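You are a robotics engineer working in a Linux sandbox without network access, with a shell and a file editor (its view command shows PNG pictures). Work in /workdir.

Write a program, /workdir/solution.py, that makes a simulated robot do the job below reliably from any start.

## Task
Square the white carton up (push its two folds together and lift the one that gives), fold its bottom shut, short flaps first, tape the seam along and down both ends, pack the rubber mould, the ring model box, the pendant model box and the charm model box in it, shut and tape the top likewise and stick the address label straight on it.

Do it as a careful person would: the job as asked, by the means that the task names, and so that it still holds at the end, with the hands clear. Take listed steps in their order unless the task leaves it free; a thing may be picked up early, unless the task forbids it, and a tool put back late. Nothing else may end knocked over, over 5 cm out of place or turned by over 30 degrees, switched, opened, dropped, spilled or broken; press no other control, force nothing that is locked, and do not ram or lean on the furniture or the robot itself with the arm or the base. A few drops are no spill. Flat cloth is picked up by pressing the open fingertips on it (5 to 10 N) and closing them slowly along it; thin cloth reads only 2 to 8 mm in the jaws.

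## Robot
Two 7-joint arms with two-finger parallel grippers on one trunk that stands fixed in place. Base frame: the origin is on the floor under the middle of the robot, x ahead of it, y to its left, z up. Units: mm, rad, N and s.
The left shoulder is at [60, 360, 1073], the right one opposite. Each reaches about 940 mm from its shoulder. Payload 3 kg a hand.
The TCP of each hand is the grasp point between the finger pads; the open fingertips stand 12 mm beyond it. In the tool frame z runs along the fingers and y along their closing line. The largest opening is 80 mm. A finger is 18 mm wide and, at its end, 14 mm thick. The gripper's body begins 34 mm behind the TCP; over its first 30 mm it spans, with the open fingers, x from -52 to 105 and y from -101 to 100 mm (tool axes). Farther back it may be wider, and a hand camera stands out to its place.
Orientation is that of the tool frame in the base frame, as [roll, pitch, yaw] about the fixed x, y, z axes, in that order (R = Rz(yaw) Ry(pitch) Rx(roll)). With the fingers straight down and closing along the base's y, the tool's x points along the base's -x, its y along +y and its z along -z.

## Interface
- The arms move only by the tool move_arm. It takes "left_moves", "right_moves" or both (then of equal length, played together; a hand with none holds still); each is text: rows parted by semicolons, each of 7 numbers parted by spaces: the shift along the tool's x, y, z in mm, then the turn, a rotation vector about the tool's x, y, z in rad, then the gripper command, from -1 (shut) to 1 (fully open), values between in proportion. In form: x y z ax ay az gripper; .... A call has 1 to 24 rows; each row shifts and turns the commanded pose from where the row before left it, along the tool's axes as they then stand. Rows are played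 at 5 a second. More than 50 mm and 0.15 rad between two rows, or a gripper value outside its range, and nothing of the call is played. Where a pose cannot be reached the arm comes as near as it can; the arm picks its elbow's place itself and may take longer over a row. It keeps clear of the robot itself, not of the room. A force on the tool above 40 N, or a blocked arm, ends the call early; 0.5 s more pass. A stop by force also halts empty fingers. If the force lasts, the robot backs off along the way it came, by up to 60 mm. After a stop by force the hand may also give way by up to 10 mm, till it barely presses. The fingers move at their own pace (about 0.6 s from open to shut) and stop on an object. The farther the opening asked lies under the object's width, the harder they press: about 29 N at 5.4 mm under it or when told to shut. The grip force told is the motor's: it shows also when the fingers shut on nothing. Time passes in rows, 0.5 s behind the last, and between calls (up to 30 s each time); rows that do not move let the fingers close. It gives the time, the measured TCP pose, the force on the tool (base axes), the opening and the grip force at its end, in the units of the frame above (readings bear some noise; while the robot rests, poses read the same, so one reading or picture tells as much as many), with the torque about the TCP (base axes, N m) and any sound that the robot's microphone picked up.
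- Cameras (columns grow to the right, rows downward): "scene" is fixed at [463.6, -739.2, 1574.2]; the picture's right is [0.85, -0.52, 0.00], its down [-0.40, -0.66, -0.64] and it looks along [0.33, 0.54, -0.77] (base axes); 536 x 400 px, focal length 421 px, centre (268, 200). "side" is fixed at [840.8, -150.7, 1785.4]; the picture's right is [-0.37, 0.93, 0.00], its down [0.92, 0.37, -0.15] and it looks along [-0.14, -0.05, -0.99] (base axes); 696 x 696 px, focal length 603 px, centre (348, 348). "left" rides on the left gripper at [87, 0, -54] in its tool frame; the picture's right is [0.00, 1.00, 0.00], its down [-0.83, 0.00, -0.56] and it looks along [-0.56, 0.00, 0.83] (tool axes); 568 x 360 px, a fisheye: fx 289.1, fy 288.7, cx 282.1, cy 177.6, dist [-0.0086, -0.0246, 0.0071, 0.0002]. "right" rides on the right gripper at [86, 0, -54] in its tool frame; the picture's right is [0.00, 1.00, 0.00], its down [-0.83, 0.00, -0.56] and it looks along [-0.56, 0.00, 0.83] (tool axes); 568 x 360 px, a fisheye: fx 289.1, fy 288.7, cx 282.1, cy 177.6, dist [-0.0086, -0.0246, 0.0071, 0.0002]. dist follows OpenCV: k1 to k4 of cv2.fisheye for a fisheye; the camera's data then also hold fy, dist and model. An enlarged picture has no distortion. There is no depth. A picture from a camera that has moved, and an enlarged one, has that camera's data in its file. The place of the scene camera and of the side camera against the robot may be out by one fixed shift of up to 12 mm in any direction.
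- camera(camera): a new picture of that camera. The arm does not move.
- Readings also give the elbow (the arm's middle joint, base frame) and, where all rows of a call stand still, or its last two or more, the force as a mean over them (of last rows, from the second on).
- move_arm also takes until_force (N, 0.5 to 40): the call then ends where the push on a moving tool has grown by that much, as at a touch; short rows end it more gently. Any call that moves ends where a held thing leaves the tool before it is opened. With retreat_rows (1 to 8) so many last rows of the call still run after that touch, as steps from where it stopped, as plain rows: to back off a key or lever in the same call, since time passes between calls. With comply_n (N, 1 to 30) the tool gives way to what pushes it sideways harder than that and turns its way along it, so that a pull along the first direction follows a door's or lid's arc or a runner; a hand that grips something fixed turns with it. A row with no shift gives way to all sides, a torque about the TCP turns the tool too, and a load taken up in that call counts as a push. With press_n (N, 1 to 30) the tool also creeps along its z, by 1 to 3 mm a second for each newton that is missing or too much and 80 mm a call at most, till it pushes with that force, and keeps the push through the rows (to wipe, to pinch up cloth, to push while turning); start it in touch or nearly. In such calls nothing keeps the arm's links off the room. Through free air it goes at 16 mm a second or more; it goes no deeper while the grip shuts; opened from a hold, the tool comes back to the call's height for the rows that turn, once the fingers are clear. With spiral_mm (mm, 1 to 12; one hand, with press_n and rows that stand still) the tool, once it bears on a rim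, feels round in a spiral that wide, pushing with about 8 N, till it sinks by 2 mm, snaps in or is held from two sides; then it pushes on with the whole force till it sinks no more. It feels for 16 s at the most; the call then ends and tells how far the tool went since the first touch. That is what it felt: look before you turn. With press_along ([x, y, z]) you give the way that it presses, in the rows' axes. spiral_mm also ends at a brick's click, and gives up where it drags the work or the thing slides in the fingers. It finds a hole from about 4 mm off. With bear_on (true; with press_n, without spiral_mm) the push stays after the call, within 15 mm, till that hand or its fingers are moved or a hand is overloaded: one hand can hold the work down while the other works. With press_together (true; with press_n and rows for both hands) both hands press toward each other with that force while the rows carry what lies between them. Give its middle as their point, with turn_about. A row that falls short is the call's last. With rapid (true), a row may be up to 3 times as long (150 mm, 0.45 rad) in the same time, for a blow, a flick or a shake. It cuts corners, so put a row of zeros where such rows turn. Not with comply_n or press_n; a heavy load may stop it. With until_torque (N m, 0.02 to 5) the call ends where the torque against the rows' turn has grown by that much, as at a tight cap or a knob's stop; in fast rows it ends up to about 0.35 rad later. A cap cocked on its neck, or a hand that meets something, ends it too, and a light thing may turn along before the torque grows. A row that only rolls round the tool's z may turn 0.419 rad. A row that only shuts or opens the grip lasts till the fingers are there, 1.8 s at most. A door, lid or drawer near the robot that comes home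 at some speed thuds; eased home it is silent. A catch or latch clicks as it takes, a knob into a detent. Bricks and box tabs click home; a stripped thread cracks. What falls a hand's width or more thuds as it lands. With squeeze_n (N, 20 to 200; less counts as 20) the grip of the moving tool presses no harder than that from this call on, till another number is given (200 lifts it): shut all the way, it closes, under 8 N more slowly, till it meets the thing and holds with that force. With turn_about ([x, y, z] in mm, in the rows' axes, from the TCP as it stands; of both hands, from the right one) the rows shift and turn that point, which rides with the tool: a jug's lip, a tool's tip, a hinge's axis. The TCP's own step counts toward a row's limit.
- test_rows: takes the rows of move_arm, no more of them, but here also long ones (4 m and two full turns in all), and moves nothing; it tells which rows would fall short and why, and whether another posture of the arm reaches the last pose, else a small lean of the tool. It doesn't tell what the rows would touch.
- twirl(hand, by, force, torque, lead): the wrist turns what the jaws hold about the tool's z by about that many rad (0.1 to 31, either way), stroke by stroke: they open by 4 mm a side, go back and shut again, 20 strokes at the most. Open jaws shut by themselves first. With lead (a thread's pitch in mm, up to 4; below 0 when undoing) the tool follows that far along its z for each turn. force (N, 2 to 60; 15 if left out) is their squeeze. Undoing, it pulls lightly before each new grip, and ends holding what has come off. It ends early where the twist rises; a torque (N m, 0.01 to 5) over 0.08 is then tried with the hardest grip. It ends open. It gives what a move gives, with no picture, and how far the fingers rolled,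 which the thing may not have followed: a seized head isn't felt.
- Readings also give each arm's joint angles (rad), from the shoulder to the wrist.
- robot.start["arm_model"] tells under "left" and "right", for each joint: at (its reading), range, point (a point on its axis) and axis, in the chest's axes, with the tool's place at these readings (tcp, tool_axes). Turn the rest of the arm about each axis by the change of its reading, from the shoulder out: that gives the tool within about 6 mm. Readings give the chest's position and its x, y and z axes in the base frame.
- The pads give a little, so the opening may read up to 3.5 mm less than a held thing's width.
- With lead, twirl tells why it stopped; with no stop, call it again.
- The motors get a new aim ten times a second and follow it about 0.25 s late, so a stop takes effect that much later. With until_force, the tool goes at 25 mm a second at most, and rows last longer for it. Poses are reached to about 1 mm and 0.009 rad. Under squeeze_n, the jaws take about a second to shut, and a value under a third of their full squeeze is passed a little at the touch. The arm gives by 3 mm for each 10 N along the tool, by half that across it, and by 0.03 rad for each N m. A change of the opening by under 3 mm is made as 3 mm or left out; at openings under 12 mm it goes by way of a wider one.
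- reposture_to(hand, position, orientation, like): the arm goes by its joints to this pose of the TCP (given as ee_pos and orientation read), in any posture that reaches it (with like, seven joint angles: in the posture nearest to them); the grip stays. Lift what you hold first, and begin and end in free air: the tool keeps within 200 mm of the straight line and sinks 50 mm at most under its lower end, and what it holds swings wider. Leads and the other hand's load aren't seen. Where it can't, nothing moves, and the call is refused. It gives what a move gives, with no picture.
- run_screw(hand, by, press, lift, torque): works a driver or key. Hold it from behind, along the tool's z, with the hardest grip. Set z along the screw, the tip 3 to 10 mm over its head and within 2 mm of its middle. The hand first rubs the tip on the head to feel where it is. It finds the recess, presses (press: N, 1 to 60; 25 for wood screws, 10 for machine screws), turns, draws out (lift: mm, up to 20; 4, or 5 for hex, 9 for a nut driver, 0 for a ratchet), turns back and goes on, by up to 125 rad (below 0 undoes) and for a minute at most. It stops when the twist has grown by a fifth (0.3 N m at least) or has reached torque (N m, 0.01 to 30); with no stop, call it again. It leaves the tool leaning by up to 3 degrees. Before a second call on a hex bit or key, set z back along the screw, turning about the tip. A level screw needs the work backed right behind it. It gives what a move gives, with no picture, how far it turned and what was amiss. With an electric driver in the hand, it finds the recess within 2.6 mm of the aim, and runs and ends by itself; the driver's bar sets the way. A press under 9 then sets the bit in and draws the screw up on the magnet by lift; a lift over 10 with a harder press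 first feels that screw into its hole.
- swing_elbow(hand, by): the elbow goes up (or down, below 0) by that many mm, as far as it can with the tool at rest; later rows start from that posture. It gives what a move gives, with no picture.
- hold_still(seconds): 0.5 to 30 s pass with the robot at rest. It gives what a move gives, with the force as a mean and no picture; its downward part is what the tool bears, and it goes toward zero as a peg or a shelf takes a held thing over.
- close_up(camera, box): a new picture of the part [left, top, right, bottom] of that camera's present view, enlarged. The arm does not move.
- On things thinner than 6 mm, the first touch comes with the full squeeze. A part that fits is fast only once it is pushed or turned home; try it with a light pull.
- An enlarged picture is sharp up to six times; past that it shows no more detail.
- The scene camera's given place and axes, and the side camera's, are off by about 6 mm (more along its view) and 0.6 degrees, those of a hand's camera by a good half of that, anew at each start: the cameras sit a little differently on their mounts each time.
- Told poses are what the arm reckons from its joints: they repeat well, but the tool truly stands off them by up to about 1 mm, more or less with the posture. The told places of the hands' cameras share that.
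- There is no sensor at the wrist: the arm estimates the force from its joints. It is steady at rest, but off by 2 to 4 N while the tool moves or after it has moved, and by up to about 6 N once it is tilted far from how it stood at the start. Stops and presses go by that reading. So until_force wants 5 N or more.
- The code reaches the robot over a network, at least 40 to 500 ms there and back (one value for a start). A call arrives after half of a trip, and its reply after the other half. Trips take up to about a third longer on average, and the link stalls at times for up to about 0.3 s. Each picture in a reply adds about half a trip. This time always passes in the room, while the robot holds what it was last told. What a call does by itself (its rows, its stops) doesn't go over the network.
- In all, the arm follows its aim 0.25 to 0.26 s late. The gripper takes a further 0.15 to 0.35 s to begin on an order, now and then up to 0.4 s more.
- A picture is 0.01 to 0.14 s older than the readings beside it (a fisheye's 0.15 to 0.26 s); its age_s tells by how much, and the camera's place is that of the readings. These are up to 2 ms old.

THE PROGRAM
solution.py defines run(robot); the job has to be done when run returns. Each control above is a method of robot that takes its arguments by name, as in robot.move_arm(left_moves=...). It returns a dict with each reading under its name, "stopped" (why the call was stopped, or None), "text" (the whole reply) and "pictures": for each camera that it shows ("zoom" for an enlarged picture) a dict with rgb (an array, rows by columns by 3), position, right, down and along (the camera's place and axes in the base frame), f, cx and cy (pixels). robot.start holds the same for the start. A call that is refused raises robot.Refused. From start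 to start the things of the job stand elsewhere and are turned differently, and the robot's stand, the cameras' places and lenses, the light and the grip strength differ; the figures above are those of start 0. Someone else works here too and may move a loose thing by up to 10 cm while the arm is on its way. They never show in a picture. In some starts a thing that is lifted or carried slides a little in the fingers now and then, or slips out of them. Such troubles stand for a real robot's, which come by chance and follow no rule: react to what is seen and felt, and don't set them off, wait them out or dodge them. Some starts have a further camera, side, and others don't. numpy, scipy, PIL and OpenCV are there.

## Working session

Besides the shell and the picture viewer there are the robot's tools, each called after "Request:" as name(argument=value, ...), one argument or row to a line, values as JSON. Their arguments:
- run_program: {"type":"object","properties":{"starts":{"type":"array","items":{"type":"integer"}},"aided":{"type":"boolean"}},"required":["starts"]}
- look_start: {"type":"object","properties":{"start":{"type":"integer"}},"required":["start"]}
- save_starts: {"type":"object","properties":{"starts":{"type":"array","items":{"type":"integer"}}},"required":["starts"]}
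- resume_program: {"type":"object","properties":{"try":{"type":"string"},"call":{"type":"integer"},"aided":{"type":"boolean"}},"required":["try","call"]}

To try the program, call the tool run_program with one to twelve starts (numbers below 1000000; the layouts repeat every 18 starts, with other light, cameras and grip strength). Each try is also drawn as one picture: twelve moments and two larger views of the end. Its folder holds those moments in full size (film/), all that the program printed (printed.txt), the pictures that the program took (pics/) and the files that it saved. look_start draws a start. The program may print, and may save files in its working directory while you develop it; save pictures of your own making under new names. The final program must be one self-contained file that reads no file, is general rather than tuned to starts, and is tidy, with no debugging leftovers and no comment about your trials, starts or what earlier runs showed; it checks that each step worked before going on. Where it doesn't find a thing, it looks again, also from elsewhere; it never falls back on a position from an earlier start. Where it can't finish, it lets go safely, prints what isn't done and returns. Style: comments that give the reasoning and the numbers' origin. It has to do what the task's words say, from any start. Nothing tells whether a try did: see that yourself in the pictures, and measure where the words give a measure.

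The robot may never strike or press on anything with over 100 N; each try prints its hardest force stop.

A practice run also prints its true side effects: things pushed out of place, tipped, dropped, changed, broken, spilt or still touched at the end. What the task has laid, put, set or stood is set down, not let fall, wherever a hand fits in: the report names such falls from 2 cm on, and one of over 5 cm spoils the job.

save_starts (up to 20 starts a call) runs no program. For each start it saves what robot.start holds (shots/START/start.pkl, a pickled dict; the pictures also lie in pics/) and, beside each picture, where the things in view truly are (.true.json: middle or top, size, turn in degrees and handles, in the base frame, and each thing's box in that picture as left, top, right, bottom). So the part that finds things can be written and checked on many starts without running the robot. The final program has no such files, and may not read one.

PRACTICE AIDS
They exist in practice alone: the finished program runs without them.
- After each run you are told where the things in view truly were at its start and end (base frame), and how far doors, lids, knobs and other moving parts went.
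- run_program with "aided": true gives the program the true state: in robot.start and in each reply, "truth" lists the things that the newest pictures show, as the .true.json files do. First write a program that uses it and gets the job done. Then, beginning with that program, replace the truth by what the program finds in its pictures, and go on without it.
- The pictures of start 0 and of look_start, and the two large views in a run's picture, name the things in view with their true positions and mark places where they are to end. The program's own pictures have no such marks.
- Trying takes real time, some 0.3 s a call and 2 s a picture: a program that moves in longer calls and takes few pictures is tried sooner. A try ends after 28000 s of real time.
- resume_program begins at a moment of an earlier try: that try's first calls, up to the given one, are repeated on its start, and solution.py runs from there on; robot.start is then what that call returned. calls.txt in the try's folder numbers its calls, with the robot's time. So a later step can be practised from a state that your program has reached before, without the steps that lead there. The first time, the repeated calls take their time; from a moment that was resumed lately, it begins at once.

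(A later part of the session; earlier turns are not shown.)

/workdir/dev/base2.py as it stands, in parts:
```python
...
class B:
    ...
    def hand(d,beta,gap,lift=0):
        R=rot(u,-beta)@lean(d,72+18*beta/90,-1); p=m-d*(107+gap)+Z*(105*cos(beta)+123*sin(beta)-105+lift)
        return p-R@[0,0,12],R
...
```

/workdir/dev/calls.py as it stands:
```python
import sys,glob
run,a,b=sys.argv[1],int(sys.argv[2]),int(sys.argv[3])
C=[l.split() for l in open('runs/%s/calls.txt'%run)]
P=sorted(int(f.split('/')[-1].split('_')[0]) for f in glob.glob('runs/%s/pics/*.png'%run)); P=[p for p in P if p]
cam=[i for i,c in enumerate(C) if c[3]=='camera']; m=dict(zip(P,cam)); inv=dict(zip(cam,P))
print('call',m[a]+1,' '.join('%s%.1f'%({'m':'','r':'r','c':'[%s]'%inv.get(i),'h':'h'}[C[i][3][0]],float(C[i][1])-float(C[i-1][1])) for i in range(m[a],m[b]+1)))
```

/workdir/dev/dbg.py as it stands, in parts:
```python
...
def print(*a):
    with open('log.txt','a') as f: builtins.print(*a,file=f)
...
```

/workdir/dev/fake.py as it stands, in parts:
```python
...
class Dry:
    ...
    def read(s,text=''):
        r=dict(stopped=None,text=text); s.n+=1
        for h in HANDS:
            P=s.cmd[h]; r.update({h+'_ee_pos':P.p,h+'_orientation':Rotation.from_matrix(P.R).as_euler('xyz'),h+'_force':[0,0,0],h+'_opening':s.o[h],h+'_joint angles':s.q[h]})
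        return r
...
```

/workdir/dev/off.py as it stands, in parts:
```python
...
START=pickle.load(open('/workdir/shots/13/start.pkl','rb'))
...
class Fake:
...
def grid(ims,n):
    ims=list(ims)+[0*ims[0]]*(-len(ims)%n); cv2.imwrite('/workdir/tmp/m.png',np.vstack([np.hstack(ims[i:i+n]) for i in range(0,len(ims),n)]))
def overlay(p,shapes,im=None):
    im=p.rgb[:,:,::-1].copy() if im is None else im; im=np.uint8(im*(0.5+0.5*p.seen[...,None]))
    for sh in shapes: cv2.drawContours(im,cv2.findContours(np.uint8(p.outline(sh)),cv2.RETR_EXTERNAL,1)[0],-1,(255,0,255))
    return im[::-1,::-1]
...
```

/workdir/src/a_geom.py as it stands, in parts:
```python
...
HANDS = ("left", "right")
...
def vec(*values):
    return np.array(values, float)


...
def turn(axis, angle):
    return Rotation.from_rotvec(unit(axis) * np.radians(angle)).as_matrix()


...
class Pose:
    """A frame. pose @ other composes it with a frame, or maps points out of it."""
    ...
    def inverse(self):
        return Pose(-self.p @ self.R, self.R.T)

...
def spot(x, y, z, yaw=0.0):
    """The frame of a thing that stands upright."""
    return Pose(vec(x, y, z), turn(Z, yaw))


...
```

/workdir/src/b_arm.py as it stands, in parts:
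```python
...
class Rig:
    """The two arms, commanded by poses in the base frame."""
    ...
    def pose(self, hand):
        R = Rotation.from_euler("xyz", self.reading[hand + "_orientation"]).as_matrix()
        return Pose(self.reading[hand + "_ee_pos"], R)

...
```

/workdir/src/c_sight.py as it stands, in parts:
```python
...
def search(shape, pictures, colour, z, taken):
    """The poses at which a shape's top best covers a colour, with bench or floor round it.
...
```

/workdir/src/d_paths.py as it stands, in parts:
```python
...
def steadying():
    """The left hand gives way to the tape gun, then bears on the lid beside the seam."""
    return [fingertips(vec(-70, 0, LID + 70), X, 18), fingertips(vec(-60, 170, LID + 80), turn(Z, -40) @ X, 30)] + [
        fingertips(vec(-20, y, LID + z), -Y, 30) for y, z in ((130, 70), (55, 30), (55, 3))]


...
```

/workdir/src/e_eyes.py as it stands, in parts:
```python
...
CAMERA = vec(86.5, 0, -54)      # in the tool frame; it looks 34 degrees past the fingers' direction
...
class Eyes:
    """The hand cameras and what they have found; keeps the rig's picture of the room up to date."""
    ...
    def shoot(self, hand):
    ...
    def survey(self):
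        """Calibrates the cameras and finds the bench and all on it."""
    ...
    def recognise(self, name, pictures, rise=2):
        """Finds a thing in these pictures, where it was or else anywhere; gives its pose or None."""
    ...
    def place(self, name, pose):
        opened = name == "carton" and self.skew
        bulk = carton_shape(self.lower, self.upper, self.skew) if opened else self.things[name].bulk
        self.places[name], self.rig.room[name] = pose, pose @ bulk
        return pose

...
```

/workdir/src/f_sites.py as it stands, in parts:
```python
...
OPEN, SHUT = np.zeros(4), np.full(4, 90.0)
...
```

```bash
cd /workdir && cat > dev/near.py <<'E'
import re,glob,sys,numpy as np
for f in sorted(sum([glob.glob('runs/%s*/log.txt'%r) for r in sys.argv[1:]],[])):
    step=None; R=[]; out=[]; seen=[]
    for l in open(f):
        if l.startswith('=='): step=l.split()[1]
        m=re.match(r'(\w+) aim \[(.*?)\] dev \[(.*?)\] sw (\S+) F \[(.*?)\] o(\S+) L \[(.*?)\]',l)
        if m:
            v=lambda k:np.array(m[k].split(),float); R.append((m[1],v(2),v(3),float(m[4]),v(5),float(m[6]),v(7)))
        if 'see carton' in l and R and R[-1][1][2]>50:
            i=[k for k,r in enumerate(R) if r[3]<-55][0]; j=[k for k,r in enumerate(R) if k>i and r[0]=='draw'][0]
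            c,b,d=R[i],R[j-1],R[j]
            print(f.split('/')[1].replace('_start','/'),step,'lid%4.1f'%R[i-1][2][2],'corner x%d dz%4.1f'%(c[1][0],c[2][2]),'bear n%d x%4.0f F%5.1f'%(j-i-1,b[1][0]+b[2][0],b[4][0]-R[-1][4][0]),'low aim%4.0f x%4.0f F%5.1f o%.1f L%d'%(d[1][0],d[1][0]+d[2][0],d[4][0]-R[-1][4][0],d[5],d[6][2]),'cut',len(R)-j-2,'moved',re.search(r'moved (\S+ \S+)',l)[1] if 'moved' in l else None); R=[]
E
python3 dev/near.py 099 102 106 | sort -k2,2n
```

```text
099/30 4 lid 4.1 corner x-126 dz 0.6 bear n7 x-121 F -4.5 low aim-110 x-116 F -5.9 o22.7 L14 cut 6 moved 3.6 0.4
099/32 4 lid 5.6 corner x-127 dz-0.9 bear n4 x-122 F -4.4 low aim-114 x-118 F -5.3 o22.6 L13 cut 6 moved 2.0 0.6
099/33 4 lid 4.9 corner x-128 dz-0.1 bear n3 x-128 F -3.7 low aim-118 x-124 F -6.0 o22.4 L13 cut 6 moved 8.6 0.7
099/35 4 lid 5.1 corner x-126 dz-0.4 bear n9 x-117 F -5.1 low aim-105 x-112 F -5.4 o23.6 L10 cut 6 moved 3.8 0.2
099/38 4 lid 5.4 corner x-128 dz-1.0 bear n4 x-124 F -5.1 low aim-114 x-120 F -8.0 o22.1 L11 cut 6 moved 3.8 1.4
099/45 4 lid 4.2 corner x-126 dz-1.0 bear n4 x-123 F -5.1 low aim-114 x-119 F -8.0 o22.1 L13 cut 6 moved 4.6 1.0
099/57 4 lid 5.1 corner x-127 dz-1.9 bear n3 x-123 F -6.3 low aim-115 x-119 F -9.9 o22.1 L14 cut 6 moved 1.8 0.1
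099/64 4 lid 3.8 corner x-125 dz-1.7 bear n3 x-122 F -6.8 low aim-113 x-118 F-10.1 o22.1 L12 cut 6 moved 1.2 0.4
102/41 4 lid 5.7 corner x-129 dz 0.6 bear n6 x-126 F -5.5 low aim-114 x-123 F -8.3 o22.2 L12 cut 1 moved 4.5 1.1
102/42 4 lid 3.8 corner x-126 dz-0.7 bear n9 x-118 F -5.1 low aim-107 x-110 F -2.4 o22.3 L11 cut 2 moved 13.6 5.7
102/47 4 lid 4.4 corner x-124 dz 0.2 bear n4 x-121 F -4.2 low aim-110 x-117 F -7.5 o22.1 L12 cut 2 moved 4.1 0.7
102/49 4 lid 0.4 corner x-126 dz-3.0 bear n8 x-111 F -1.4 low aim-106 x-107 F -4.5 o22.1 L12 cut 5 moved 20.6 2.9
102/49 4 lid 5.7 corner x-128 dz-0.9 bear n6 x-124 F -4.4 low aim-114 x-117 F -4.2 o23.1 L15 cut 5 moved 1.3 0.2
102/52 4 lid 6.0 corner x-127 dz 2.0 bear n3 x-126 F -4.6 low aim-115 x-120 F -3.6 o23.0 L13 cut 5 moved 1.6 0.3
102/61 4 lid 3.9 corner x-126 dz-0.4 bear n6 x-121 F -6.0 low aim-111 x-117 F-10.2 o22.1 L12 cut 2 moved 8.1 2.8
102/62 4 lid 4.8 corner x-126 dz-1.2 bear n4 x-123 F -4.2 low aim-113 x-117 F -4.1 o22.8 L12 cut 5 moved 4.2 0.2
102/72 4 lid 6.7 corner x-126 dz 1.6 bear n5 x-125 F -6.7 low aim-113 x-120 F -7.9 o22.8 L10 cut 5 moved 5.8 1.1
106/48 4 lid 5.5 corner x-126 dz-0.9 bear n5 x-124 F -5.5 low aim-113 x-120 F -7.1 o22.3 L11 cut 5 moved 2.0 1.2
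106/50 4 lid 5.2 corner x-128 dz-0.8 bear n3 x-127 F -4.1 low aim-117 x-119 F -2.4 o22.1 L10 cut 1 moved 6.4 5.0
106/51 4 lid 6.3 corner x-126 dz-0.8 bear n5 x-123 F -6.1 low aim-112 x-119 F -6.1 o22.0 L13 cut 2 moved 9.7 5.7
106/53 4 lid 4.9 corner x-126 dz 1.4 bear n7 x-121 F -5.3 low aim-109 x-115 F -6.0 o22.1 L13 cut 1 moved 10.4 4.8
106/55 4 lid 5.3 corner x-126 dz 0.1 bear n4 x-125 F -5.8 low aim-114 x-122 F -8.6 o22.1 L12 cut 2 moved 3.1 1.3
106/56 4 lid 3.9 corner x-121 dz 0.5 bear n5 x-114 F -5.9 low aim-104 x-111 F -8.0 o22.0 L10 cut 2 moved 2.3 0.7
106/58 4 lid 6.6 corner x-127 dz 1.6 bear n9 x-116 F -5.4 low aim-106 x-111 F -6.0 o24.4 L15 cut 5 moved 1.8 0.1
106/60 4 lid 4.3 corner x-127 dz-0.1 bear n4 x-124 F -5.5 low aim-115 x-117 F -4.1 o22.1 L11 cut 2 moved 8.0 3.9
099/30 11 lid 4.4 corner x-126 dz-1.6 bear n5 x-121 F -6.5 low aim-113 x-116 F -6.3 o23.0 L14 cut 6 moved 2.0 0.2
099/30 11 lid 4.8 corner x-128 dz 0.8 bear n6 x-125 F -6.6 low aim-113 x-119 F -5.2 o23.0 L15 cut 6 moved 1.1 0.1
099/32 11 lid 5.7 corner x-127 dz 0.1 bear n6 x-122 F -5.2 low aim-112 x-116 F -6.1 o22.9 L15 cut 6 moved 1.8 0.4
099/33 11 lid 5.3 corner x-128 dz-0.7 bear n3 x-124 F -6.2 low aim-116 x-120 F -5.7 o22.4 L12 cut 6 moved 0.5 0.2
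099/35 11 lid-0.8 corner x-125 dz-0.6 bear n8 x-117 F -6.5 low aim-107 x-111 F -5.1 o24.3 L9 cut 6 moved 2.9 0.5
099/38 11 lid 5.2 corner x-128 dz-0.7 bear n5 x-123 F -4.8 low aim-114 x-119 F -7.2 o22.1 L13 cut 6 moved 3.0 0.2
099/45 11 lid 5.5 corner x-126 dz-0.1 bear n4 x-124 F -6.1 low aim-114 x-121 F -9.7 o22.1 L12 cut 3 moved 3.1 0.2
099/57 11 lid 3.9 corner x-126 dz-0.4 bear n6 x-121 F -6.4 low aim-111 x-116 F -8.1 o22.2 L13 cut 6 moved 3.1 0.1
099/64 11 lid 5.9 corner x-126 dz-1.2 bear n3 x-125 F -5.0 low aim-115 x-121 F -8.0 o22.1 L13 cut 6 moved 1.4 0.3
102/42 11 lid 5.7 corner x-129 dz-0.7 bear n5 x-125 F -4.6 low aim-114 x-120 F -7.3 o22.5 L12 cut 1 moved 2.3 0.2
102/47 11 lid 4.4 corner x-125 dz-0.3 bear n5 x-120 F -6.0 low aim-109 x-116 F -8.2 o22.2 L10 cut 1 moved 2.9 0.1
102/52 11 lid 6.5 corner x-127 dz 0.0 bear n14 x-118 F -5.9 low aim-106 x-112 F -4.4 o24.4 L12 cut 5 moved 0.6 0.0
102/61 11 lid 3.6 corner x-122 dz-1.0 bear n5 x-118 F -9.2 low aim-106 x-113 F-10.4 o22.1 L11 cut 1 moved 5.7 2.1
102/62 11 lid 5.3 corner x-126 dz 0.3 bear n5 x-122 F -5.1 low aim-111 x-116 F -6.5 o23.2 L9 cut 5 moved 3.2 0.9
102/72 11 lid 5.5 corner x-126 dz-1.1 bear n2 x-124 F -6.7 low aim-116 x-120 F -8.3 o22.4 L10 cut 5 moved 4.5 1.2
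106/51 11 lid 5.7 corner x-127 dz 1.4 bear n6 x-123 F -5.0 low aim-112 x-120 F -6.6 o22.3 L13 cut 1 moved 30.5 4.1
106/55 11 lid 5.1 corner x-128 dz-1.3 bear n4 x-124 F -7.8 low aim-114 x-119 F -8.2 o22.1 L12 cut 1 moved 43.3 11.0
106/56 11 lid 4.2 corner x-124 dz-0.8 bear n5 x-118 F -5.5 low aim-109 x-114 F-10.2 o22.0 L12 cut 2 moved 2.9 0.2
106/58 11 lid 5.1 corner x-125 dz 0.3 bear n4 x-121 F -4.9 low aim-112 x-115 F -5.5 o22.9 L15 cut 5 moved 0.5 0.3
106/60 11 lid 5.2 corner x-129 dz 1.4 bear n4 x-126 F -6.0 low aim-116 x-123 F -7.5 o22.1 L14 cut 2 moved 1.0 0.2
```

```bash
cd /workdir && cat dev/off.py | head -60; cat runs/108_start113/pics/1044_left.json | tr -d ' \n' | cut -c1-600; echo; sed -n '/^class Picture/,/^def shared_details/p' src/c_sight.py
```

```text
import glob,pickle,time
exec(''.join(open(f).read() for f in sorted(glob.glob('/workdir/src/*.py'))))
np.set_printoptions(suppress=True,linewidth=200,precision=2)
START=pickle.load(open('/workdir/shots/13/start.pkl','rb'))
ARMS={h:Arm(START,h) for h in HANDS}
TABLE=boxes((365,1200,-1500,1500,0,740))[0]
def rate(h,paths,tries=48,blocks=None):
    return ARMS[h].postures(subdivide(paths,50,.2),blocks or [TABLE],tries)
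SURV=(0,2,3,5,6,7,9,10,12,14)
def truth(s):
    import json
    T={t['name']:t for f in glob.glob(f'/workdir/shots/{s%18}/pics/*.true.json') for t in json.load(open(f))['things']}
    if s%18==7: T['white carton']=dict(centre=[744,-300,742],yaw=-127)
    return T
PAL={'bench':(40,70,110),'white':(255,255,255),'dark':(60,60,60),'green':(0,200,0),'red':(0,0,255),'blue':(255,60,0),'amber':(0,200,255)}
def classes(p): return np.uint8(sum(p.colours[k][...,None]*np.array(v) for k,v in PAL.items())*p.seen[...,None])

class Fake:
    class Refused(Exception): pass
    def __init__(s): s.start=START
def replay(f):
    """runs Eyes.survey on saved pictures"""
    D=pickle.load(open(f,'rb')); robot=Fake(); rig=Rig(robot); eyes=Eyes(rig); T={}
    def look_round(h):
        out=[]
        for d in D:
            if d['hand']==h:
                rig.reading=d['reading']; robot.camera=lambda camera:{'pictures':{h:d}}; out.append(eyes.shoot(h)); T.update({t['name']:t for t in d['truth'] or []})
        return out
    eyes.look_round=look_round; rig.park=rig.shift=lambda *a,**k:0; rig.travel=lambda h,*p:p[0]; rig.touch=lambda *a:Pose(vec(0,0,752.5))
    eyes.survey(); return eyes,T
def drawroom(room,extra=(),name=''):
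    im=np.full((330,480,3),255,np.uint8); px=lambda P:np.int32(np.stack([(520-P[...,1])/2.9,(1200-P[...,0])/2.9],-1))
    for n,sh in room.items():
        for c in sh: cv2.fillConvexPoly(im,cv2.convexHull(px(c)),{'bench':(170,200,230),'neighbours':(220,220,220),'carton':(255,255,255),'leaflet':(150,150,150),'feeder':(0,0,0)}.get(n) or PAL[THINGS[n].colour])
    for sh,col in extra:
        for c in sh: cv2.polylines(im,[cv2.convexHull(px(c))],True,col)
    cv2.putText(im,str(name),(3,20),0,.7,(0,0,255),2); return im
def grid(ims,n):
    ims=list(ims)+[0*ims[0]]*(-len(ims)%n); cv2.imwrite('/workdir/tmp/m.png',np.vstack([np.hstack(ims[i:i+n]) for i in range(0,len(ims),n)]))
def overlay(p,shapes,im=None):
    im=p.rgb[:,:,::-1].copy() if im is None else im; im=np.uint8(im*(0.5+0.5*p.seen[...,None]))
    for sh in shapes: cv2.drawContours(im,cv2.findContours(np.uint8(p.outline(sh)),cv2.RETR_EXTERNAL,1)[0],-1,(255,0,255))
    return im[::-1,::-1]
def world(s):
    d=pickle.load(open(f'/workdir/tmp/rooms/{s}.pkl','rb')); rig=Rig(Fake()); e=Eyes(rig); rig.room=d['room']; e.places={n:Pose(*v) for n,v in d['places'].items()}; e.front,e.right,e.left=d['edges']; e.top=740
    return rig,e,Planner(rig,e)
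def unplain(o):
    if isinstance(o,tuple) and len(o)==3 and isinstance(o[0],str) and o[0]=='@G': return Thing(*o[1])
    if isinstance(o,tuple) and len(o)==3 and isinstance(o[0],str) and o[0]=='@P': return Pose(o[1],o[2])
    if isinstance(o,tuple) and len(o)==3 and isinstance(o[0],str): return [OPEN,SHUT,ERECTING,FLIPPING,FILLING,ADDRESSING,*SEALING][o[1]] if o[0]=='@C' else tuple(unplain(o[1]))
    if isinstance(o,dict): return {k:unplain(v) for k,v in o.items()}
    if isinstance(o,list): return [unplain(v) for v in o]
    return o
def shots(run,*ns):
    """rebuilds eyes and pictures from saved shots (call numbers; all if none)"""
    d=sorted(glob.glob(f'/workdir/runs/{run}*'),key=len)[0]; out=[]
    for f in [f'{d}/shot_{n:04d}.pkl' for n in ns] or sorted(glob.glob(d+'/shot_*')):
        s=pickle.load(open(f,'rb')); robot=Fake(); rig=Rig(robot); e=Eyes(rig); vars(e).update(unplain(s['eyes'])); rig.room=s['room']; rig.reading=s['reading']; rig.load=s['load']
        robot.camera=lambda camera:{'pictures':{camera:s}}; p=e.shoot(s['hand']); p.truth={t['name']:t for t in s['truth']}; p.n=int(f[-8:-4]); p.eyes=e; out.append(p)
{"position":[672.0,146.8,928.9],"right":[0.9728,-0.2318,0.0016],"down":[-0.1019,-0.4215,0.9011],"along":[-0.2082,-0.8767,-0.4336],"f":289.1,"cx":282.1,"cy":177.6,"fy":288.7,"dist":[-0.0086,-0.0246,0.0071,0.0002],"model":"fisheye","age_s":0.19}

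class Picture:
    """A hand camera's picture without distortion; seen marks what the robot doesn't hide."""

    def __init__(self, data, hand):
        self.hand = hand
        self.told = Pose(data["position"], np.column_stack([data[k] for k in ("right", "down", "along")]))
        self.pose, self.f = self.told, data["f"]
        self.rgb, self.centre = data["rgb"], vec(data["cx"], data["cy"])
        self.seen = np.ones(self.rgb.shape[:2], np.float32)
        if data.get("model") == "fisheye":
            self.centre = vec(420, 280)
            lens = np.array([[self.f, 0, data["cx"]], [0, data["fy"], data["cy"]], Z])
            plain = np.array([[self.f, 0, 420], [0, self.f, 280], Z])
            pixels = np.dstack(cv2.fisheye.initUndistortRectifyMap(
                lens, vec(*data["dist"]), np.eye(3), plain, (840, 560), cv2.CV_32FC1))
            self.rgb, self.seen = sample(self.rgb, pixels), sample(self.seen, pixels)

    def project(self, points):
        local = self.pose.inverse() @ points
        return self.centre + self.f * local[..., :2] / np.maximum(local[..., 2:], 5)

    def outline(self, shape):
        image = np.zeros(self.seen.shape, np.float32)
        for corners in self.project(shape):
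            cv2.fillConvexPoly(image, cv2.convexHull(np.int32(corners * 16)), 1, shift=4)
        return image

    def hide(self, shape):
        self.seen = self.seen * (1 - self.outline(shape))

    def without(self, shape):
        """A copy that leaves out what lies in line with a shape."""
        rest = copy(self)
        rest.hide(shape)
        return rest

    def sort_colours(self, bench):
        """Shares each pixel out among the colours; grey is white where it outshines the bench."""
        light = np.log((cv2.GaussianBlur(np.float32(self.rgb), (0, 0), 0.6) + 2) / np.float32(bench + 2))
        hue = light[..., ::2] - light[..., 1:2]
        self.shade = cv2.GaussianBlur(np.dstack([light[..., 1], 1.5 * hue]), (0, 0), 0.7)
        shares = softmax([-30 * ((hue - np.float32(h)) ** 2).sum(-1) for h in HUES.values()], axis=0)
        colours = dict(zip(HUES, shares))
        # A blurred border passes through other hues on its way to the bench's.
        for name in ("green", "red", "blue", "amber"):
            colours[name] = np.minimum(cv2.dilate(colours[name], np.ones((5, 5))), 1 - shares[0])
        colours["white"] = colours["grey"] * expit(15 * light[..., 1])
        colours["dark"] = colours.pop("grey") - colours["white"]
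        self.colours = {name: np.uint8(255 * share + 0.5) for name, share in colours.items()}

    def share(self, *colours):
        return sum(np.float32(self.colours[name]) for name in colours) / 255

    def edges(self, shape, colour, reach):
        """How much the picture shows of an edge at each mm across the visible edges of a shape.

        With a colour, only the outline counts, and only where that colour ends. Gives which
        points of the rim were used, their normals (in mm a pixel) and the strengths.
        """
        points, ways, owners = rim(shape)
        pixels = self.project(points)[:, None]
        normal = unit(self.project(points + ways)[:, None] - pixels)[..., ::-1] * (1, -1)
        used = sample(cv2.erode(self.seen, np.ones((9, 9))), pixels)[:, 0] > 0.99
        if colour:
            inside = self.outline(shape)
            sense = sample(inside, pixels - 2.5 * normal) - sample(inside, pixels + 2.5 * normal)
            used &= np.abs(sense[:, 0]) > 0.9
            normal = normal * np.sign(sense)[..., None]
        used &= ~screened(points, owners, self.pose.p, shape)
        pixels, normal = pixels[used], normal[used]
        scale = norm(points[used] - self.pose.p)[:, None, None] / self.f
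        line = pixels + np.arange(-reach, reach + 1)[:, None] * normal / scale
        strength = np.zeros(line.shape[:2])
        if used.any():
            image = self.share(colour) if colour else self.shade
            drop = sample(image, line - 1.3 * normal) - sample(image, line + 1.3 * normal)
            strength = np.maximum(drop, 0) if colour else 1 - np.exp(-(norm(drop) / 0.12) ** 2)
            strength *= sample(cv2.erode(self.seen, np.ones((7, 7))), line)
        return used, (normal * scale)[:, 0], strength


def rim(shape):
    """Points every 5 mm along a shape's edges, the directions of the edges there, and their boxes."""
    start, end = shape[:, EDGES].reshape(-1, 2, 3).transpose(1, 0, 2)
    count = norm(end - start).round() // 5
    edge, step = np.nonzero(np.arange(count.max()) < count[:, None])
    way = (end - start)[edge]
    return start[edge] + way * ((step + 0.5) / count[edge])[:, None], unit(way), edge // len(EDGES)


def screened(points, owners, eye, shape):
    """Which points of a shape's rim lie behind one of its boxes, or where another joins on."""
    hidden = np.zeros(len(points), bool)
    for k, corners in enumerate(shape):
        sides = corners[[4, 2, 1]] - corners[0]
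        start, way = np.array([points - corners[0], unit(eye - points)]) @ np.linalg.inv(sides)
        grown = np.where(owners == k, -0.05, 0.3)[:, None] / norm(sides)
        cuts = np.sort(np.array([-grown - start, 1 + grown - start]) / (way + 1e-9), axis=0)
        hidden |= cuts[1].min(1) > np.maximum(cuts[0].max(1), 0)
    return hidden


def climb(changes, slopes, offsets, strength, blurs):
    """Moves several sets of changes uphill in edge strength; gives the one that ends highest.

    A change shifts each point across its edge by offsets + change @ slopes. The points are
    drawn to the edges near them, as far as the blur reaches; those with none near don't count.
    """
    steps = np.arange(strength.shape[1])
    for blur in blurs:
        soft = gaussian_filter1d(np.dstack([strength, strength * steps]), blur, axis=1, mode="constant")
        floor = 0.2 / (1 + blur)
        for _ in range(6):
            across = offsets + changes @ slopes
            mass, moment = sample(soft, np.dstack([across, np.indices(across.shape)[1]])).transpose(2, 0, 1)
            square = (slopes * (mass / (mass + floor))[:, None]) @ slopes.T + blur ** 2 * np.eye(len(slopes))
            pull = ((moment - mass * offsets) / (mass + floor)) @ slopes.T
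            changes = np.linalg.solve(square, pull[..., None])[..., 0]
    return changes[np.argmax(np.log(mass + floor).sum(1) - norm(changes) ** 2 / 2)]


def fit(model, guess, spread, pictures, colour=None):
    """Varies the numbers of model(numbers), a shape, till its edges lie on those in the pictures.

    spread tells how far each number may be off; the first is a length. Gives the numbers and
    the share of the edges that fit.
    """
    rng, change = np.random.default_rng(0), np.zeros(len(guess))
    for width, tries in ((1, 60), (0.6, 30), (0.2, 6), (0, 1)):
        numbers, reach = guess + change * spread, int(4 * width * spread[0]) + 6
        shape = model(numbers)
        points, ways, _ = rim(shape)
        varied = np.array([rim(model(numbers + 0.01 * step))[0] for step in np.diag(spread)])
        used, normals, strength = zip(*[picture.edges(shape, colour, reach) for picture in pictures])
        slopes = np.hstack([((picture.project(varied[:, u]) - picture.project(points[u])) * n).sum(-1) / 0.01
                            for picture, u, n in zip(pictures, used, normals)])
        strength = np.vstack(strength)
        if len(strength) < 8:
            return guess, 0
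        few = slice(None, None, len(strength) * tries // 20000 + 1)
        change = climb(change + width * rng.normal(size=(tries, len(guess))), slopes[:, few],
                       (reach - change @ slopes)[few], strength[few], np.geomspace(1 + width * spread[0] / 2, 1, 4))
    # A shape that is off lengthwise still fits along its sides, so its ends count separately.
    sides = np.abs(np.vstack([ways[u] for u in used]) @ unit(shape[0, 4] - shape[0, 0])) > 0.7
    fits = strength[:, reach - 2:reach + 3].max(1) > 0.35
    return guess + change * spread, min(fits[part].sum() / (part.sum() + 3) for part in (sides, ~sides))


def best_fit(fits, least):
    """The first of some fits that is plainly right, else the best if it reaches that share."""
    best = None
    plain = least + 0.2
    for found, share in fits:
        if share > least:
            best, least = found, share
        if share > plain:
            break
    return best


def locate(shape, guess, pictures, colour, reach=8, rise=0):
    """Fits the pose of a shape that stands upright, its height within rise."""
    swing = min(np.degrees(reach / norm(shape[..., :2]).max()), 20)
    numbers, share = fit(lambda v: spot(*v) @ shape, vec(*guess.p, guess.yaw),
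                         vec(reach, reach, rise, swing), pictures, colour)
    return spot(*numbers), share


def shown(pictures, points, *colours):
    """For a table of points, the share of the pictures seeing them that show such colours."""
    both = 0
    for picture in pictures:
        both += sample(np.dstack([picture.share(*colours) * picture.seen, picture.seen]), picture.project(points))
    return both[..., 0] / (both[..., 1] + 0.05)


def stretch(counts, share):
    """First and last index of the run of counts that most exceeds a share of their greatest."""
    total = np.append(0, np.cumsum(counts - share * counts.max()))
    end = np.argmax(total - np.minimum.accumulate(total))
    return [total[:end].argmin(), end - 1]


def search(shape, pictures, colour, z, taken):
    """The poses at which a shape's top best covers a colour, with bench or floor round it.

    White amid the colour counts too, as the boxes bear labels. A thing's sides show in some
    pictures only, which squaring the shares plays down. Nothing is sought within the shape taken.
    """
    half, cells = np.ptp(shape, (0, 1))[:2] / 2, plan(z + shape[..., 2].max(), 2)
    amid = cv2.morphologyEx(shown(pictures, cells, colour), cv2.MORPH_CLOSE, np.ones((17, 17)))
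    inner = amid * shown(pictures, cells, *{colour, "white"}) * (distances(cells, taken) > 0)
    outer = shown(pictures, cells, "bench", "dark")
    count = int((norm(half) + 20) / CELL / 2)
    grid = 2 * CELL * np.dstack(np.mgrid[-count:count + 1, -count:count + 1])
    scores = []
    for yaw in range(0, 180, 6):
        beyond = (np.abs(grid @ turn(Z, yaw)[:2, :2]) - half).max(-1)
        top, ring = beyond < 0, np.abs(beyond - 10) < 5
        scores.append(cv2.filter2D(inner, -1, top / top.sum()) * cv2.filter2D(outer, -1, ring / ring.sum()))
    best, yaws = np.max(scores, axis=0), 6 * np.argmax(scores, axis=0)
    for _ in range(4):
        cell = np.unravel_index(best.argmax(), best.shape)
        yield spot(*cells[cell][:2], z, yaws[cell])
        best[norm(cells - cells[cell]) < 20] = 0


def details_in(picture, z):
    """The lines of sight to a picture's 1500 plainest details, and what these look like.

    They are found in a plan at a rough bench height z, where they look alike from all sides;
    strip by strip, to spare memory.
    """
    sift, found = cv2.SIFT_create(contrastThreshold=0.015), []
    for first in range(0, PLAN.shape[1] - 80, 240):
        cells = np.insert(PLAN[:, first:first + 320], 2, z, axis=2)
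        pixels = picture.project(cells)
        seen = cv2.erode(np.uint8(sample(picture.seen, pixels) > 0.99), np.ones((15, 15)))
        seen[:, :40] = seen[:, 280:] = 0
        keys, looks = sift.detectAndCompute(sample(picture.rgb, pixels), seen)
        found += [(key.response, cells[0, 0] + CELL * vec(*key.pt[::-1], 0), looks[i]) for i, key in enumerate(keys)]
    _, places, looks = zip(*sorted(found, key=lambda each: each[0])[-1500:])
    return unit(picture.pose.inverse() @ np.array(places)), np.array(looks)


def shared_details(pictures, z):
```

```bash
cd /workdir && cat > dev/tidy.py <<'E'
"""rebuilds Eyes from the pictures of a tidy run: e=tidy('108_start113'); p=e.pic(1044)"""
import json
exec(open('/workdir/dev/off.py').read())
def tidy(run):
    robot=Fake(); rig=Rig(robot); e=Eyes(rig)
    def campose(d): return Pose(vec(*d['position']),Rotation.from_matrix(np.column_stack([d[k] for k in('right','down','along')])).as_matrix())
    M={h:rig.pose(h).inverse()@campose(START['pictures'][h]) for h in HANDS}
    rig.other_arm=lambda h:np.zeros((1,0,4))
    def pic(n,o=80):
        f=glob.glob('/workdir/runs/%s/pics/%03d_*.png'%(run,n))[0]; h=f.split('_')[-1][:-4]; d=json.load(open(f[:-3]+'json')); d['rgb']=cv2.imread(f)[:,:,::-1].copy()
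        P=campose(d)@M[h].inverse(); rig.reading=dict(START,**{h+'_ee_pos':P.p,h+'_orientation':Rotation.from_matrix(P.R).as_euler('xyz'),h+'_opening':o})
        robot.camera=lambda camera:{'pictures':{h:d}}; return e.shoot(h)
    N=sorted({int(f.split('/')[-1].split('_')[0]) for f in glob.glob('/workdir/runs/%s/pics/*.png'%run)})[1:9]
    e.look_round=lambda h:[pic(n) for n in (N[:4] if h=='left' else N[4:])]
    rig.park=rig.shift=lambda *a,**k:0; rig.travel=lambda h,*p:p[0]; rig.touch=lambda *a:Pose(vec(0,0,752.5))
    e.survey(); e.pic=pic; return e
E
cat > tmp/t1.py <<'E'
exec(open('/workdir/dev/tidy.py').read())
_fit=fit; SH=[]
def fit(*a):
    r=_fit(*a); SH.append((r[0][:4].round(),round(r[1],2))); return r
ims=[]
for run,ns in (('108_start113',(1027,1044,1080)),('108_start112',(849,865,900))):
    e=tidy(run); e.lower=SHUT; e.skew=90; e.upper=vec(87,45,87,45)
    p=e.pic(ns[0]); c=p.pose.p+ (turn(np.cross(p.pose.R[:,2],-Z),8)@p.pose.R[:,2])*400
    e.place('carton',spot(c[0],c[1],789.5,-12)); r=e.recognise('carton',[p]); print(r.p,r.yaw,SH[-1]); ims.append(overlay(p,[e.rig.room['carton']]))
    p=e.pic(ns[1],70); hand=e.rig.pose('left'); exp=hand@steadying()[2].inverse(); print('expected',exp.p,exp.yaw)
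    e.upper=SHUT; e.place('carton',spot(*exp.p[:2],789.5,exp.yaw)); SH.clear(); r=e.recognise('carton',[p]); print(r and (r.p,r.yaw),SH[:6]); ims.append(overlay(p,[e.rig.room['carton']]))
    p=e.pic(ns[2],70); SH.clear(); r=e.recognise('carton',[p]); print(r and (r.p,r.yaw),SH[:3]); ims.append(overlay(p,[e.rig.room['carton']]))
grid([cv2.resize(i,None,fx=.65,fy=.65) for i in ims],3)
E
OMP_NUM_THREADS=1 python3 tmp/t1.py
```

```text
Traceback (most recent call last):
  File "/workdir/tmp/t1.py", line 7, in <module>
    e=tidy(run); e.lower=SHUT; e.skew=90; e.upper=vec(87,45,87,45)
  File "<string>", line 16, in tidy
  File "<string>", line 1232, in survey
  File "<string>", line 1257, in furnish
  File "<string>", line 1302, in recognise
  File "<string>", line 686, in best_fit
  File "<string>", line 1298, in fits
  File "<string>", line 1112, in locate
  File "<string>", line 697, in locate
  File "/workdir/tmp/t1.py", line 4, in fit
    r=_fit(*a); SH.append((r[0][:4].round(),round(r[1],2))); return r
  File "<string>", line 78, in fit
  File "<string>", line 78, in fit
  File "<string>", line 78, in fit
  [Previous line repeated 987 more times]
RecursionError: maximum recursion depth exceeded
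```

View /workdir/tmp/m.png

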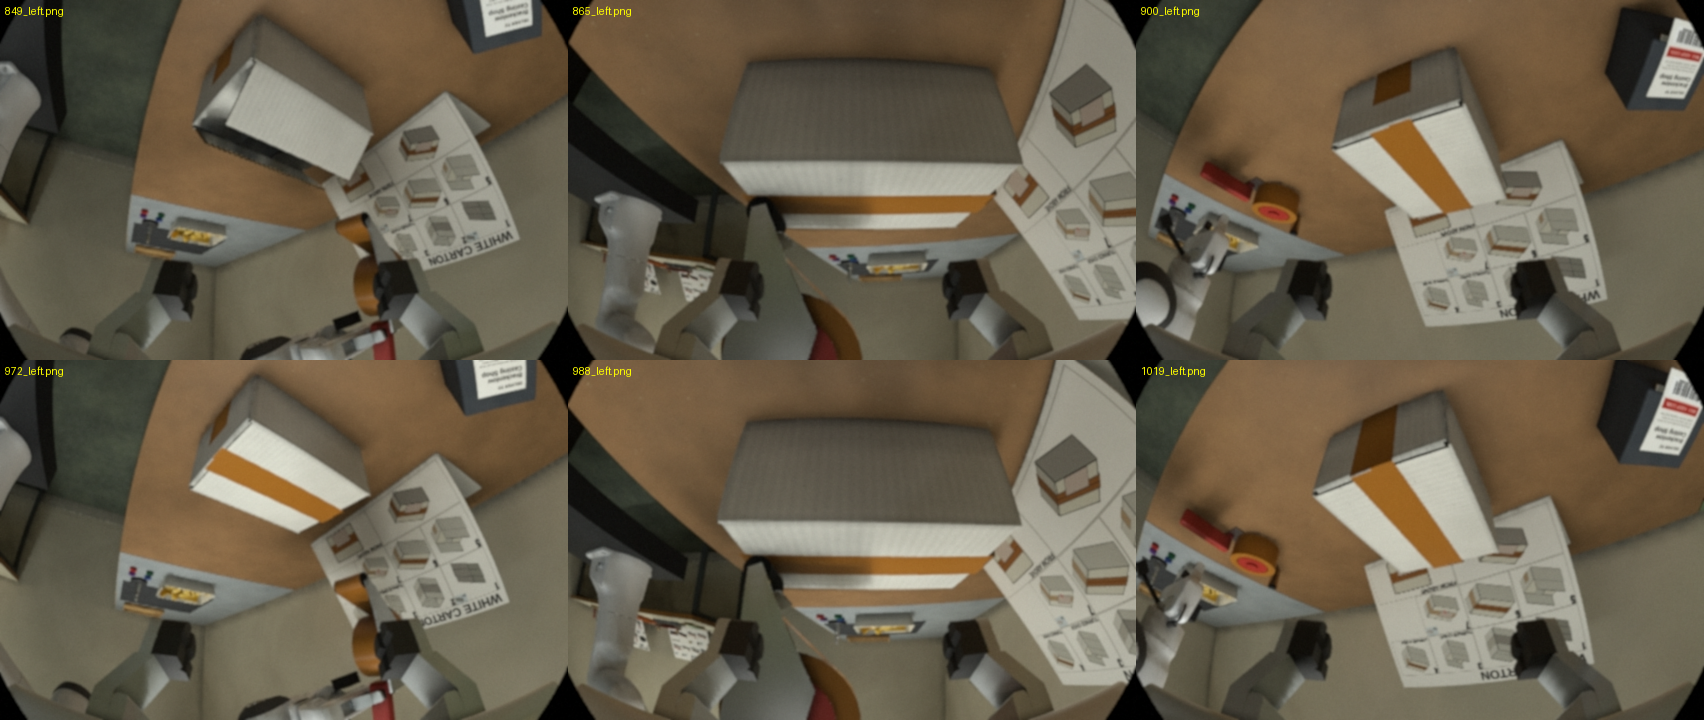

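```bash
cd /workdir && sed -i 's/_fit/_fit9/g; s/SH/SH9/g' tmp/t1.py && OMP_NUM_THREADS=1 python3 tmp/t1.py
```

```text
Traceback (most recent call last):
  File "/workdir/tmp/t1.py", line 7, in <module>
    e=tidy(run); e.lower=SH9UT; e.skew=90; e.upper=vec(87,45,87,45)
                         ^^^^^
NameError: name 'SH9UT' is not defined. Did you mean: 'SHUT'?
```

```bash
cd /workdir && sed -i 's/SH9UT/SHUT/g' tmp/t1.py && OMP_NUM_THREADS=1 python3 tmp/t1.py
```

```text
[599.26 -81.48 789.5 ] -13.44502682651806 (array([ 3., -1., -1., 91.]), np.float64(0.9))
expected [636.01 -89.97 790.95] -13.448784458359784
(array([639.09, -92.59, 789.5 ]), np.float64(-12.423735071568656)) [(array([ 3., -3.,  1., 92.]), np.float64(0.96))]
(array([647.73, -92.79, 789.5 ]), np.float64(-14.109882346398745)) [(array([ 9., -0., -2., 91.]), np.float64(0.92))]
[ 578.79 -127.85  789.5 ] -9.510842290409496 (array([ 0.,  2.,  2., 91.]), np.float64(0.88))
expected [ 655.99 -141.81  791.05] -9.56164123474549
(array([ 658.77, -143.42,  789.5 ]), np.float64(-8.760914565391928)) [(array([ 5., -4., -0., 93.]), np.float64(0.65)), (array([ 3., -2.,  1., 94.]), np.float64(0.98))]
(array([ 668.22, -142.54,  789.5 ]), np.float64(-10.215700128208875)) [(array([ 9.,  1., -1., 91.]), np.float64(0.92))]
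```

```bash
cd /workdir && cat > tmp/t2.py <<'E'
exec(open('/workdir/dev/tidy.py').read())
import sys
_fit9=fit; S9=[]
def fit(*a):
    r=_fit9(*a); S9.append('%s:%.2f'%(r[0][:4].round().astype(int).tolist(),r[1])); return r
run,ns={'a':('108_start113',(1044,1080,1171,1206)),'b':('108_start112',(865,900,988,1019))}[sys.argv[1]]
e=tidy(run); e.lower=SHUT; g=np.random.default_rng(1)
for a,b in (ns[:2],ns[2:]):
    p=e.pic(b); h=e.rig.pose('left'); cam=h@CAMERA; ray=turn(h.R[:,1],-34+8)@h.R[:,2]; print('program thought',cam+380*ray, np.degrees(np.arctan2(ray[1],ray[0]))+25)
    p=e.pic(a,70); hand=e.rig.pose('left'); exp=hand@steadying()[2].inverse(); print('expected',exp.p,exp.yaw)
    for k in range(6):
        e.upper=SHUT; e.skew=90.7+g.normal(0,.5); e.place('carton',spot(*exp.p[:2]+g.normal(0,.5,2),789.5+g.normal(0,.5),exp.yaw)); S9.clear(); r=e.recognise('carton',[p]); print('  ',r and (r.p-exp.p).round(),len(S9),*S9[:3])
E
export OMP_NUM_THREADS=1; python3 tmp/t2.py a > tmp/l1.txt 2>&1 & python3 tmp/t2.py b > tmp/l2.txt 2>&1; wait; cat tmp/l1.txt tmp/l2.txt
```

```text
program thought [612.85 -88.99 788.79] -14.143155157084955
expected [636.01 -89.97 790.95] -13.448784458359784
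   [ 3. -3. -2.] 1 [2, -4, 1, 92]:0.95
   [ 3. -2. -1.] 1 [3, -2, 1, 92]:0.98
   [ 4. -2. -1.] 1 [3, -2, 1, 92]:0.98
   [ 3. -2. -1.] 1 [4, -2, 1, 92]:0.97
   [ 3. -3. -2.] 1 [3, -2, 1, 92]:0.96
   [ 4. -2. -1.] 1 [4, -3, 1, 92]:0.98
program thought [ 645.85 -111.09  790.38] -16.090122282545416
expected [ 667.01 -111.61  790.  ] -15.051231831922443
   [ 3. -4. -1.] 1 [4, -4, 0, 93]:0.98
   [ 3. -4. -1.] 1 [3, -5, 0, 93]:0.98
   [ 4. -3. -0.] 1 [3, -4, 0, 93]:0.98
   [ 3. -4. -0.] 1 [4, -4, 0, 93]:0.98
   [ 3. -4. -1.] 1 [3, -4, 0, 93]:0.98
   [ 3. -4. -1.] 1 [3, -4, 0, 93]:0.98
program thought [ 639.59 -143.74  789.38] -10.713768766062422
expected [ 655.99 -141.81  791.05] -9.56164123474549
   [-40.  12.  -2.] 35 [5, -6, 0, 94]:0.65 [5, -6, 0, 93]:0.65 [5, -6, 0, 94]:0.65
   [ 3. -1. -1.] 1 [3, -1, 1, 94]:0.98
   [ 3. -1. -1.] 1 [3, -1, 1, 94]:0.98
   [ 3. -1. -1.] 1 [3, -1, 1, 94]:0.98
   [-39.  14.  -2.] 35 [5, -4, 0, 94]:0.65 [5, -4, 0, 93]:0.64 [5, -4, 0, 94]:0.65
   [ 3. -1. -1.] 1 [3, -2, 1, 94]:0.98
program thought [ 672.9  -135.36  788.52] -7.467583307889214
expected [ 671.8  -135.82  790.63] -7.349659837190523
   [-42.  15.  -1.] 35 [5, -4, 0, 93]:0.64 [2, -4, 0, 92]:0.65 [5, -4, 0, 93]:0.64
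   None 35 [4, -6, 0, 93]:0.64 [4, -6, 0, 93]:0.64 [4, -6, 0, 93]:0.64
   [ 2. -1. -1.] 1 [1, -1, 0, 94]:0.96
   [ 2. -1. -1.] 1 [3, -1, 0, 95]:0.96
   [-42.  14.  -2.] 35 [4, -4, 0, 93]:0.64 [4, -5, 0, 93]:0.64 [4, -5, 0, 93]:0.64
   [-42.  15.  -1.] 35 [4, -4, 0, 93]:0.64 [3, -4, 0, 93]:0.64 [4, -4, 0, 93]:0.64
```

```bash
cd /workdir; python3 - <<'E'
import re,glob,pickle
out=[]
for f in sorted(sum([glob.glob('runs/%s*/log.txt'%r) for r in ('09','10')],[])):
    L=open(f).read().split('\n'); last=''
    for l in L:
        if l.startswith('draw aim'): last=l
        if 'see carton' in l:
            if re.search(r'sw -1\d ',last):
                m=re.search(r'#(\d+) .*moved (\S+) (\S+) q(\S+)',l); n=re.search(r'#(\d+)',l)[1]
                out.append((f.split('/')[1],int(n))); print(f.split('/')[1].replace('_start','/'),m and ' '.join(m.groups()[1:]),end='; ')
            last=''
pickle.dump(out,open('tmp/side.pkl','wb')); print(len(out))
E
```

```text
094/12 1.9 0.3 96/1; 094/12 1.3 0.0 96/1; 094/13 2.6 0.6 93/1; 094/13 3.1 0.3 93/1; 094/14 1.5 1.5 95/1; 094/14 2.2 0.2 90/1; 094/16 2.1 0.1 96/1; 094/16 1.7 0.2 97/1; 094/19 2.0 0.1 97/1; 094/19 2.3 0.0 97/1; 094/23 3.7 0.2 97/1; 094/23 2.9 0.2 95/1; 094/8 1.7 0.1 87/1; 094/8 3.9 0.4 81/35; 094/9 2.4 0.2 97/1; 095/9 1.9 0.3 93/1; 097/37 2.6 0.6 93/1; 097/37 2.0 0.4 90/1; 097/39 2.2 0.4 96/1; 097/39 2.2 0.4 92/1; 097/40 0.2 0.1 97/1; 097/40 0.9 0.3 95/1; 097/43 1.9 0.7 97/1; 097/43 0.5 0.1 97/1; 097/44 1.8 1.1 96/1; 097/44 3.2 0.1 91/1; 097/46 2.0 0.6 92/1; 097/46 3.8 0.7 88/1; 097/54 0.5 0.4 97/1; 097/54 2.1 0.1 96/1; 099/30 2.0 0.3 97/1; 099/30 2.7 0.1 92/1; 099/30 3.3 0.2 96/1; 099/32 1.1 0.1 96/1; 099/32 3.6 0.1 85/22; 099/33 3.9 0.4 97/1; 099/33 0.7 0.3 97/1; 099/35 4.4 0.2 96/1; 099/35 3.6 0.0 97/1; 099/38 1.6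 0.4 97/1; 099/38 3.7 0.2 95/1; 099/45 4.8 0.2 96/1; 099/45 3.8 0.1 93/1; 099/57 2.2 0.4 93/1; 099/57 2.7 0.4 88/1; 099/64 2.3 0.3 96/1; 099/64 3.8 0.2 94/1; 100/38 4.3 0.0 93/1; 101/38 3.2 0.1 95/1; 102/41 2.9 0.3 93/1; 102/42 2.8 0.3 94/1; 102/42 2.9 0.3 95/1; 102/47 2.2 0.1 98/1; 102/47 2.1 0.1 97/1; 102/49 None; 102/49 1.9 0.2 88/1; 102/49 127.7 4.9 93/35; 102/52 1.4 0.1 98/1; 102/52 0.8 0.1 97/1; 102/61 2.2 0.7 98/1; 102/61 1.4 0.1 97/1; 102/62 3.4 0.2 91/1; 102/62 2.6 0.4 83/35; 102/72 0.8 0.3 95/1; 102/72 0.9 0.4 92/1; 103/49 3.0 0.3 93/1; 106/48 3.0 0.5 96/1; 106/50 3.0 0.4 93/1; 106/51 1.5 0.4 93/1; 106/51 0.6 0.4 97/1; 106/53 2.5 0.0 96/1; 106/55 1.2 0.8 95/1; 106/55 1.4 0.3 95/1; 106/56 1.9 0.1 98/1; 106/56 4.1 0.4 93/1; 106/58 1.5 0.3 96/1; 106/58 1.5 0.3 96/1; 106/60 1.3 0.7 97/1; 106/60 0.6 0.2 97/1; 79
```

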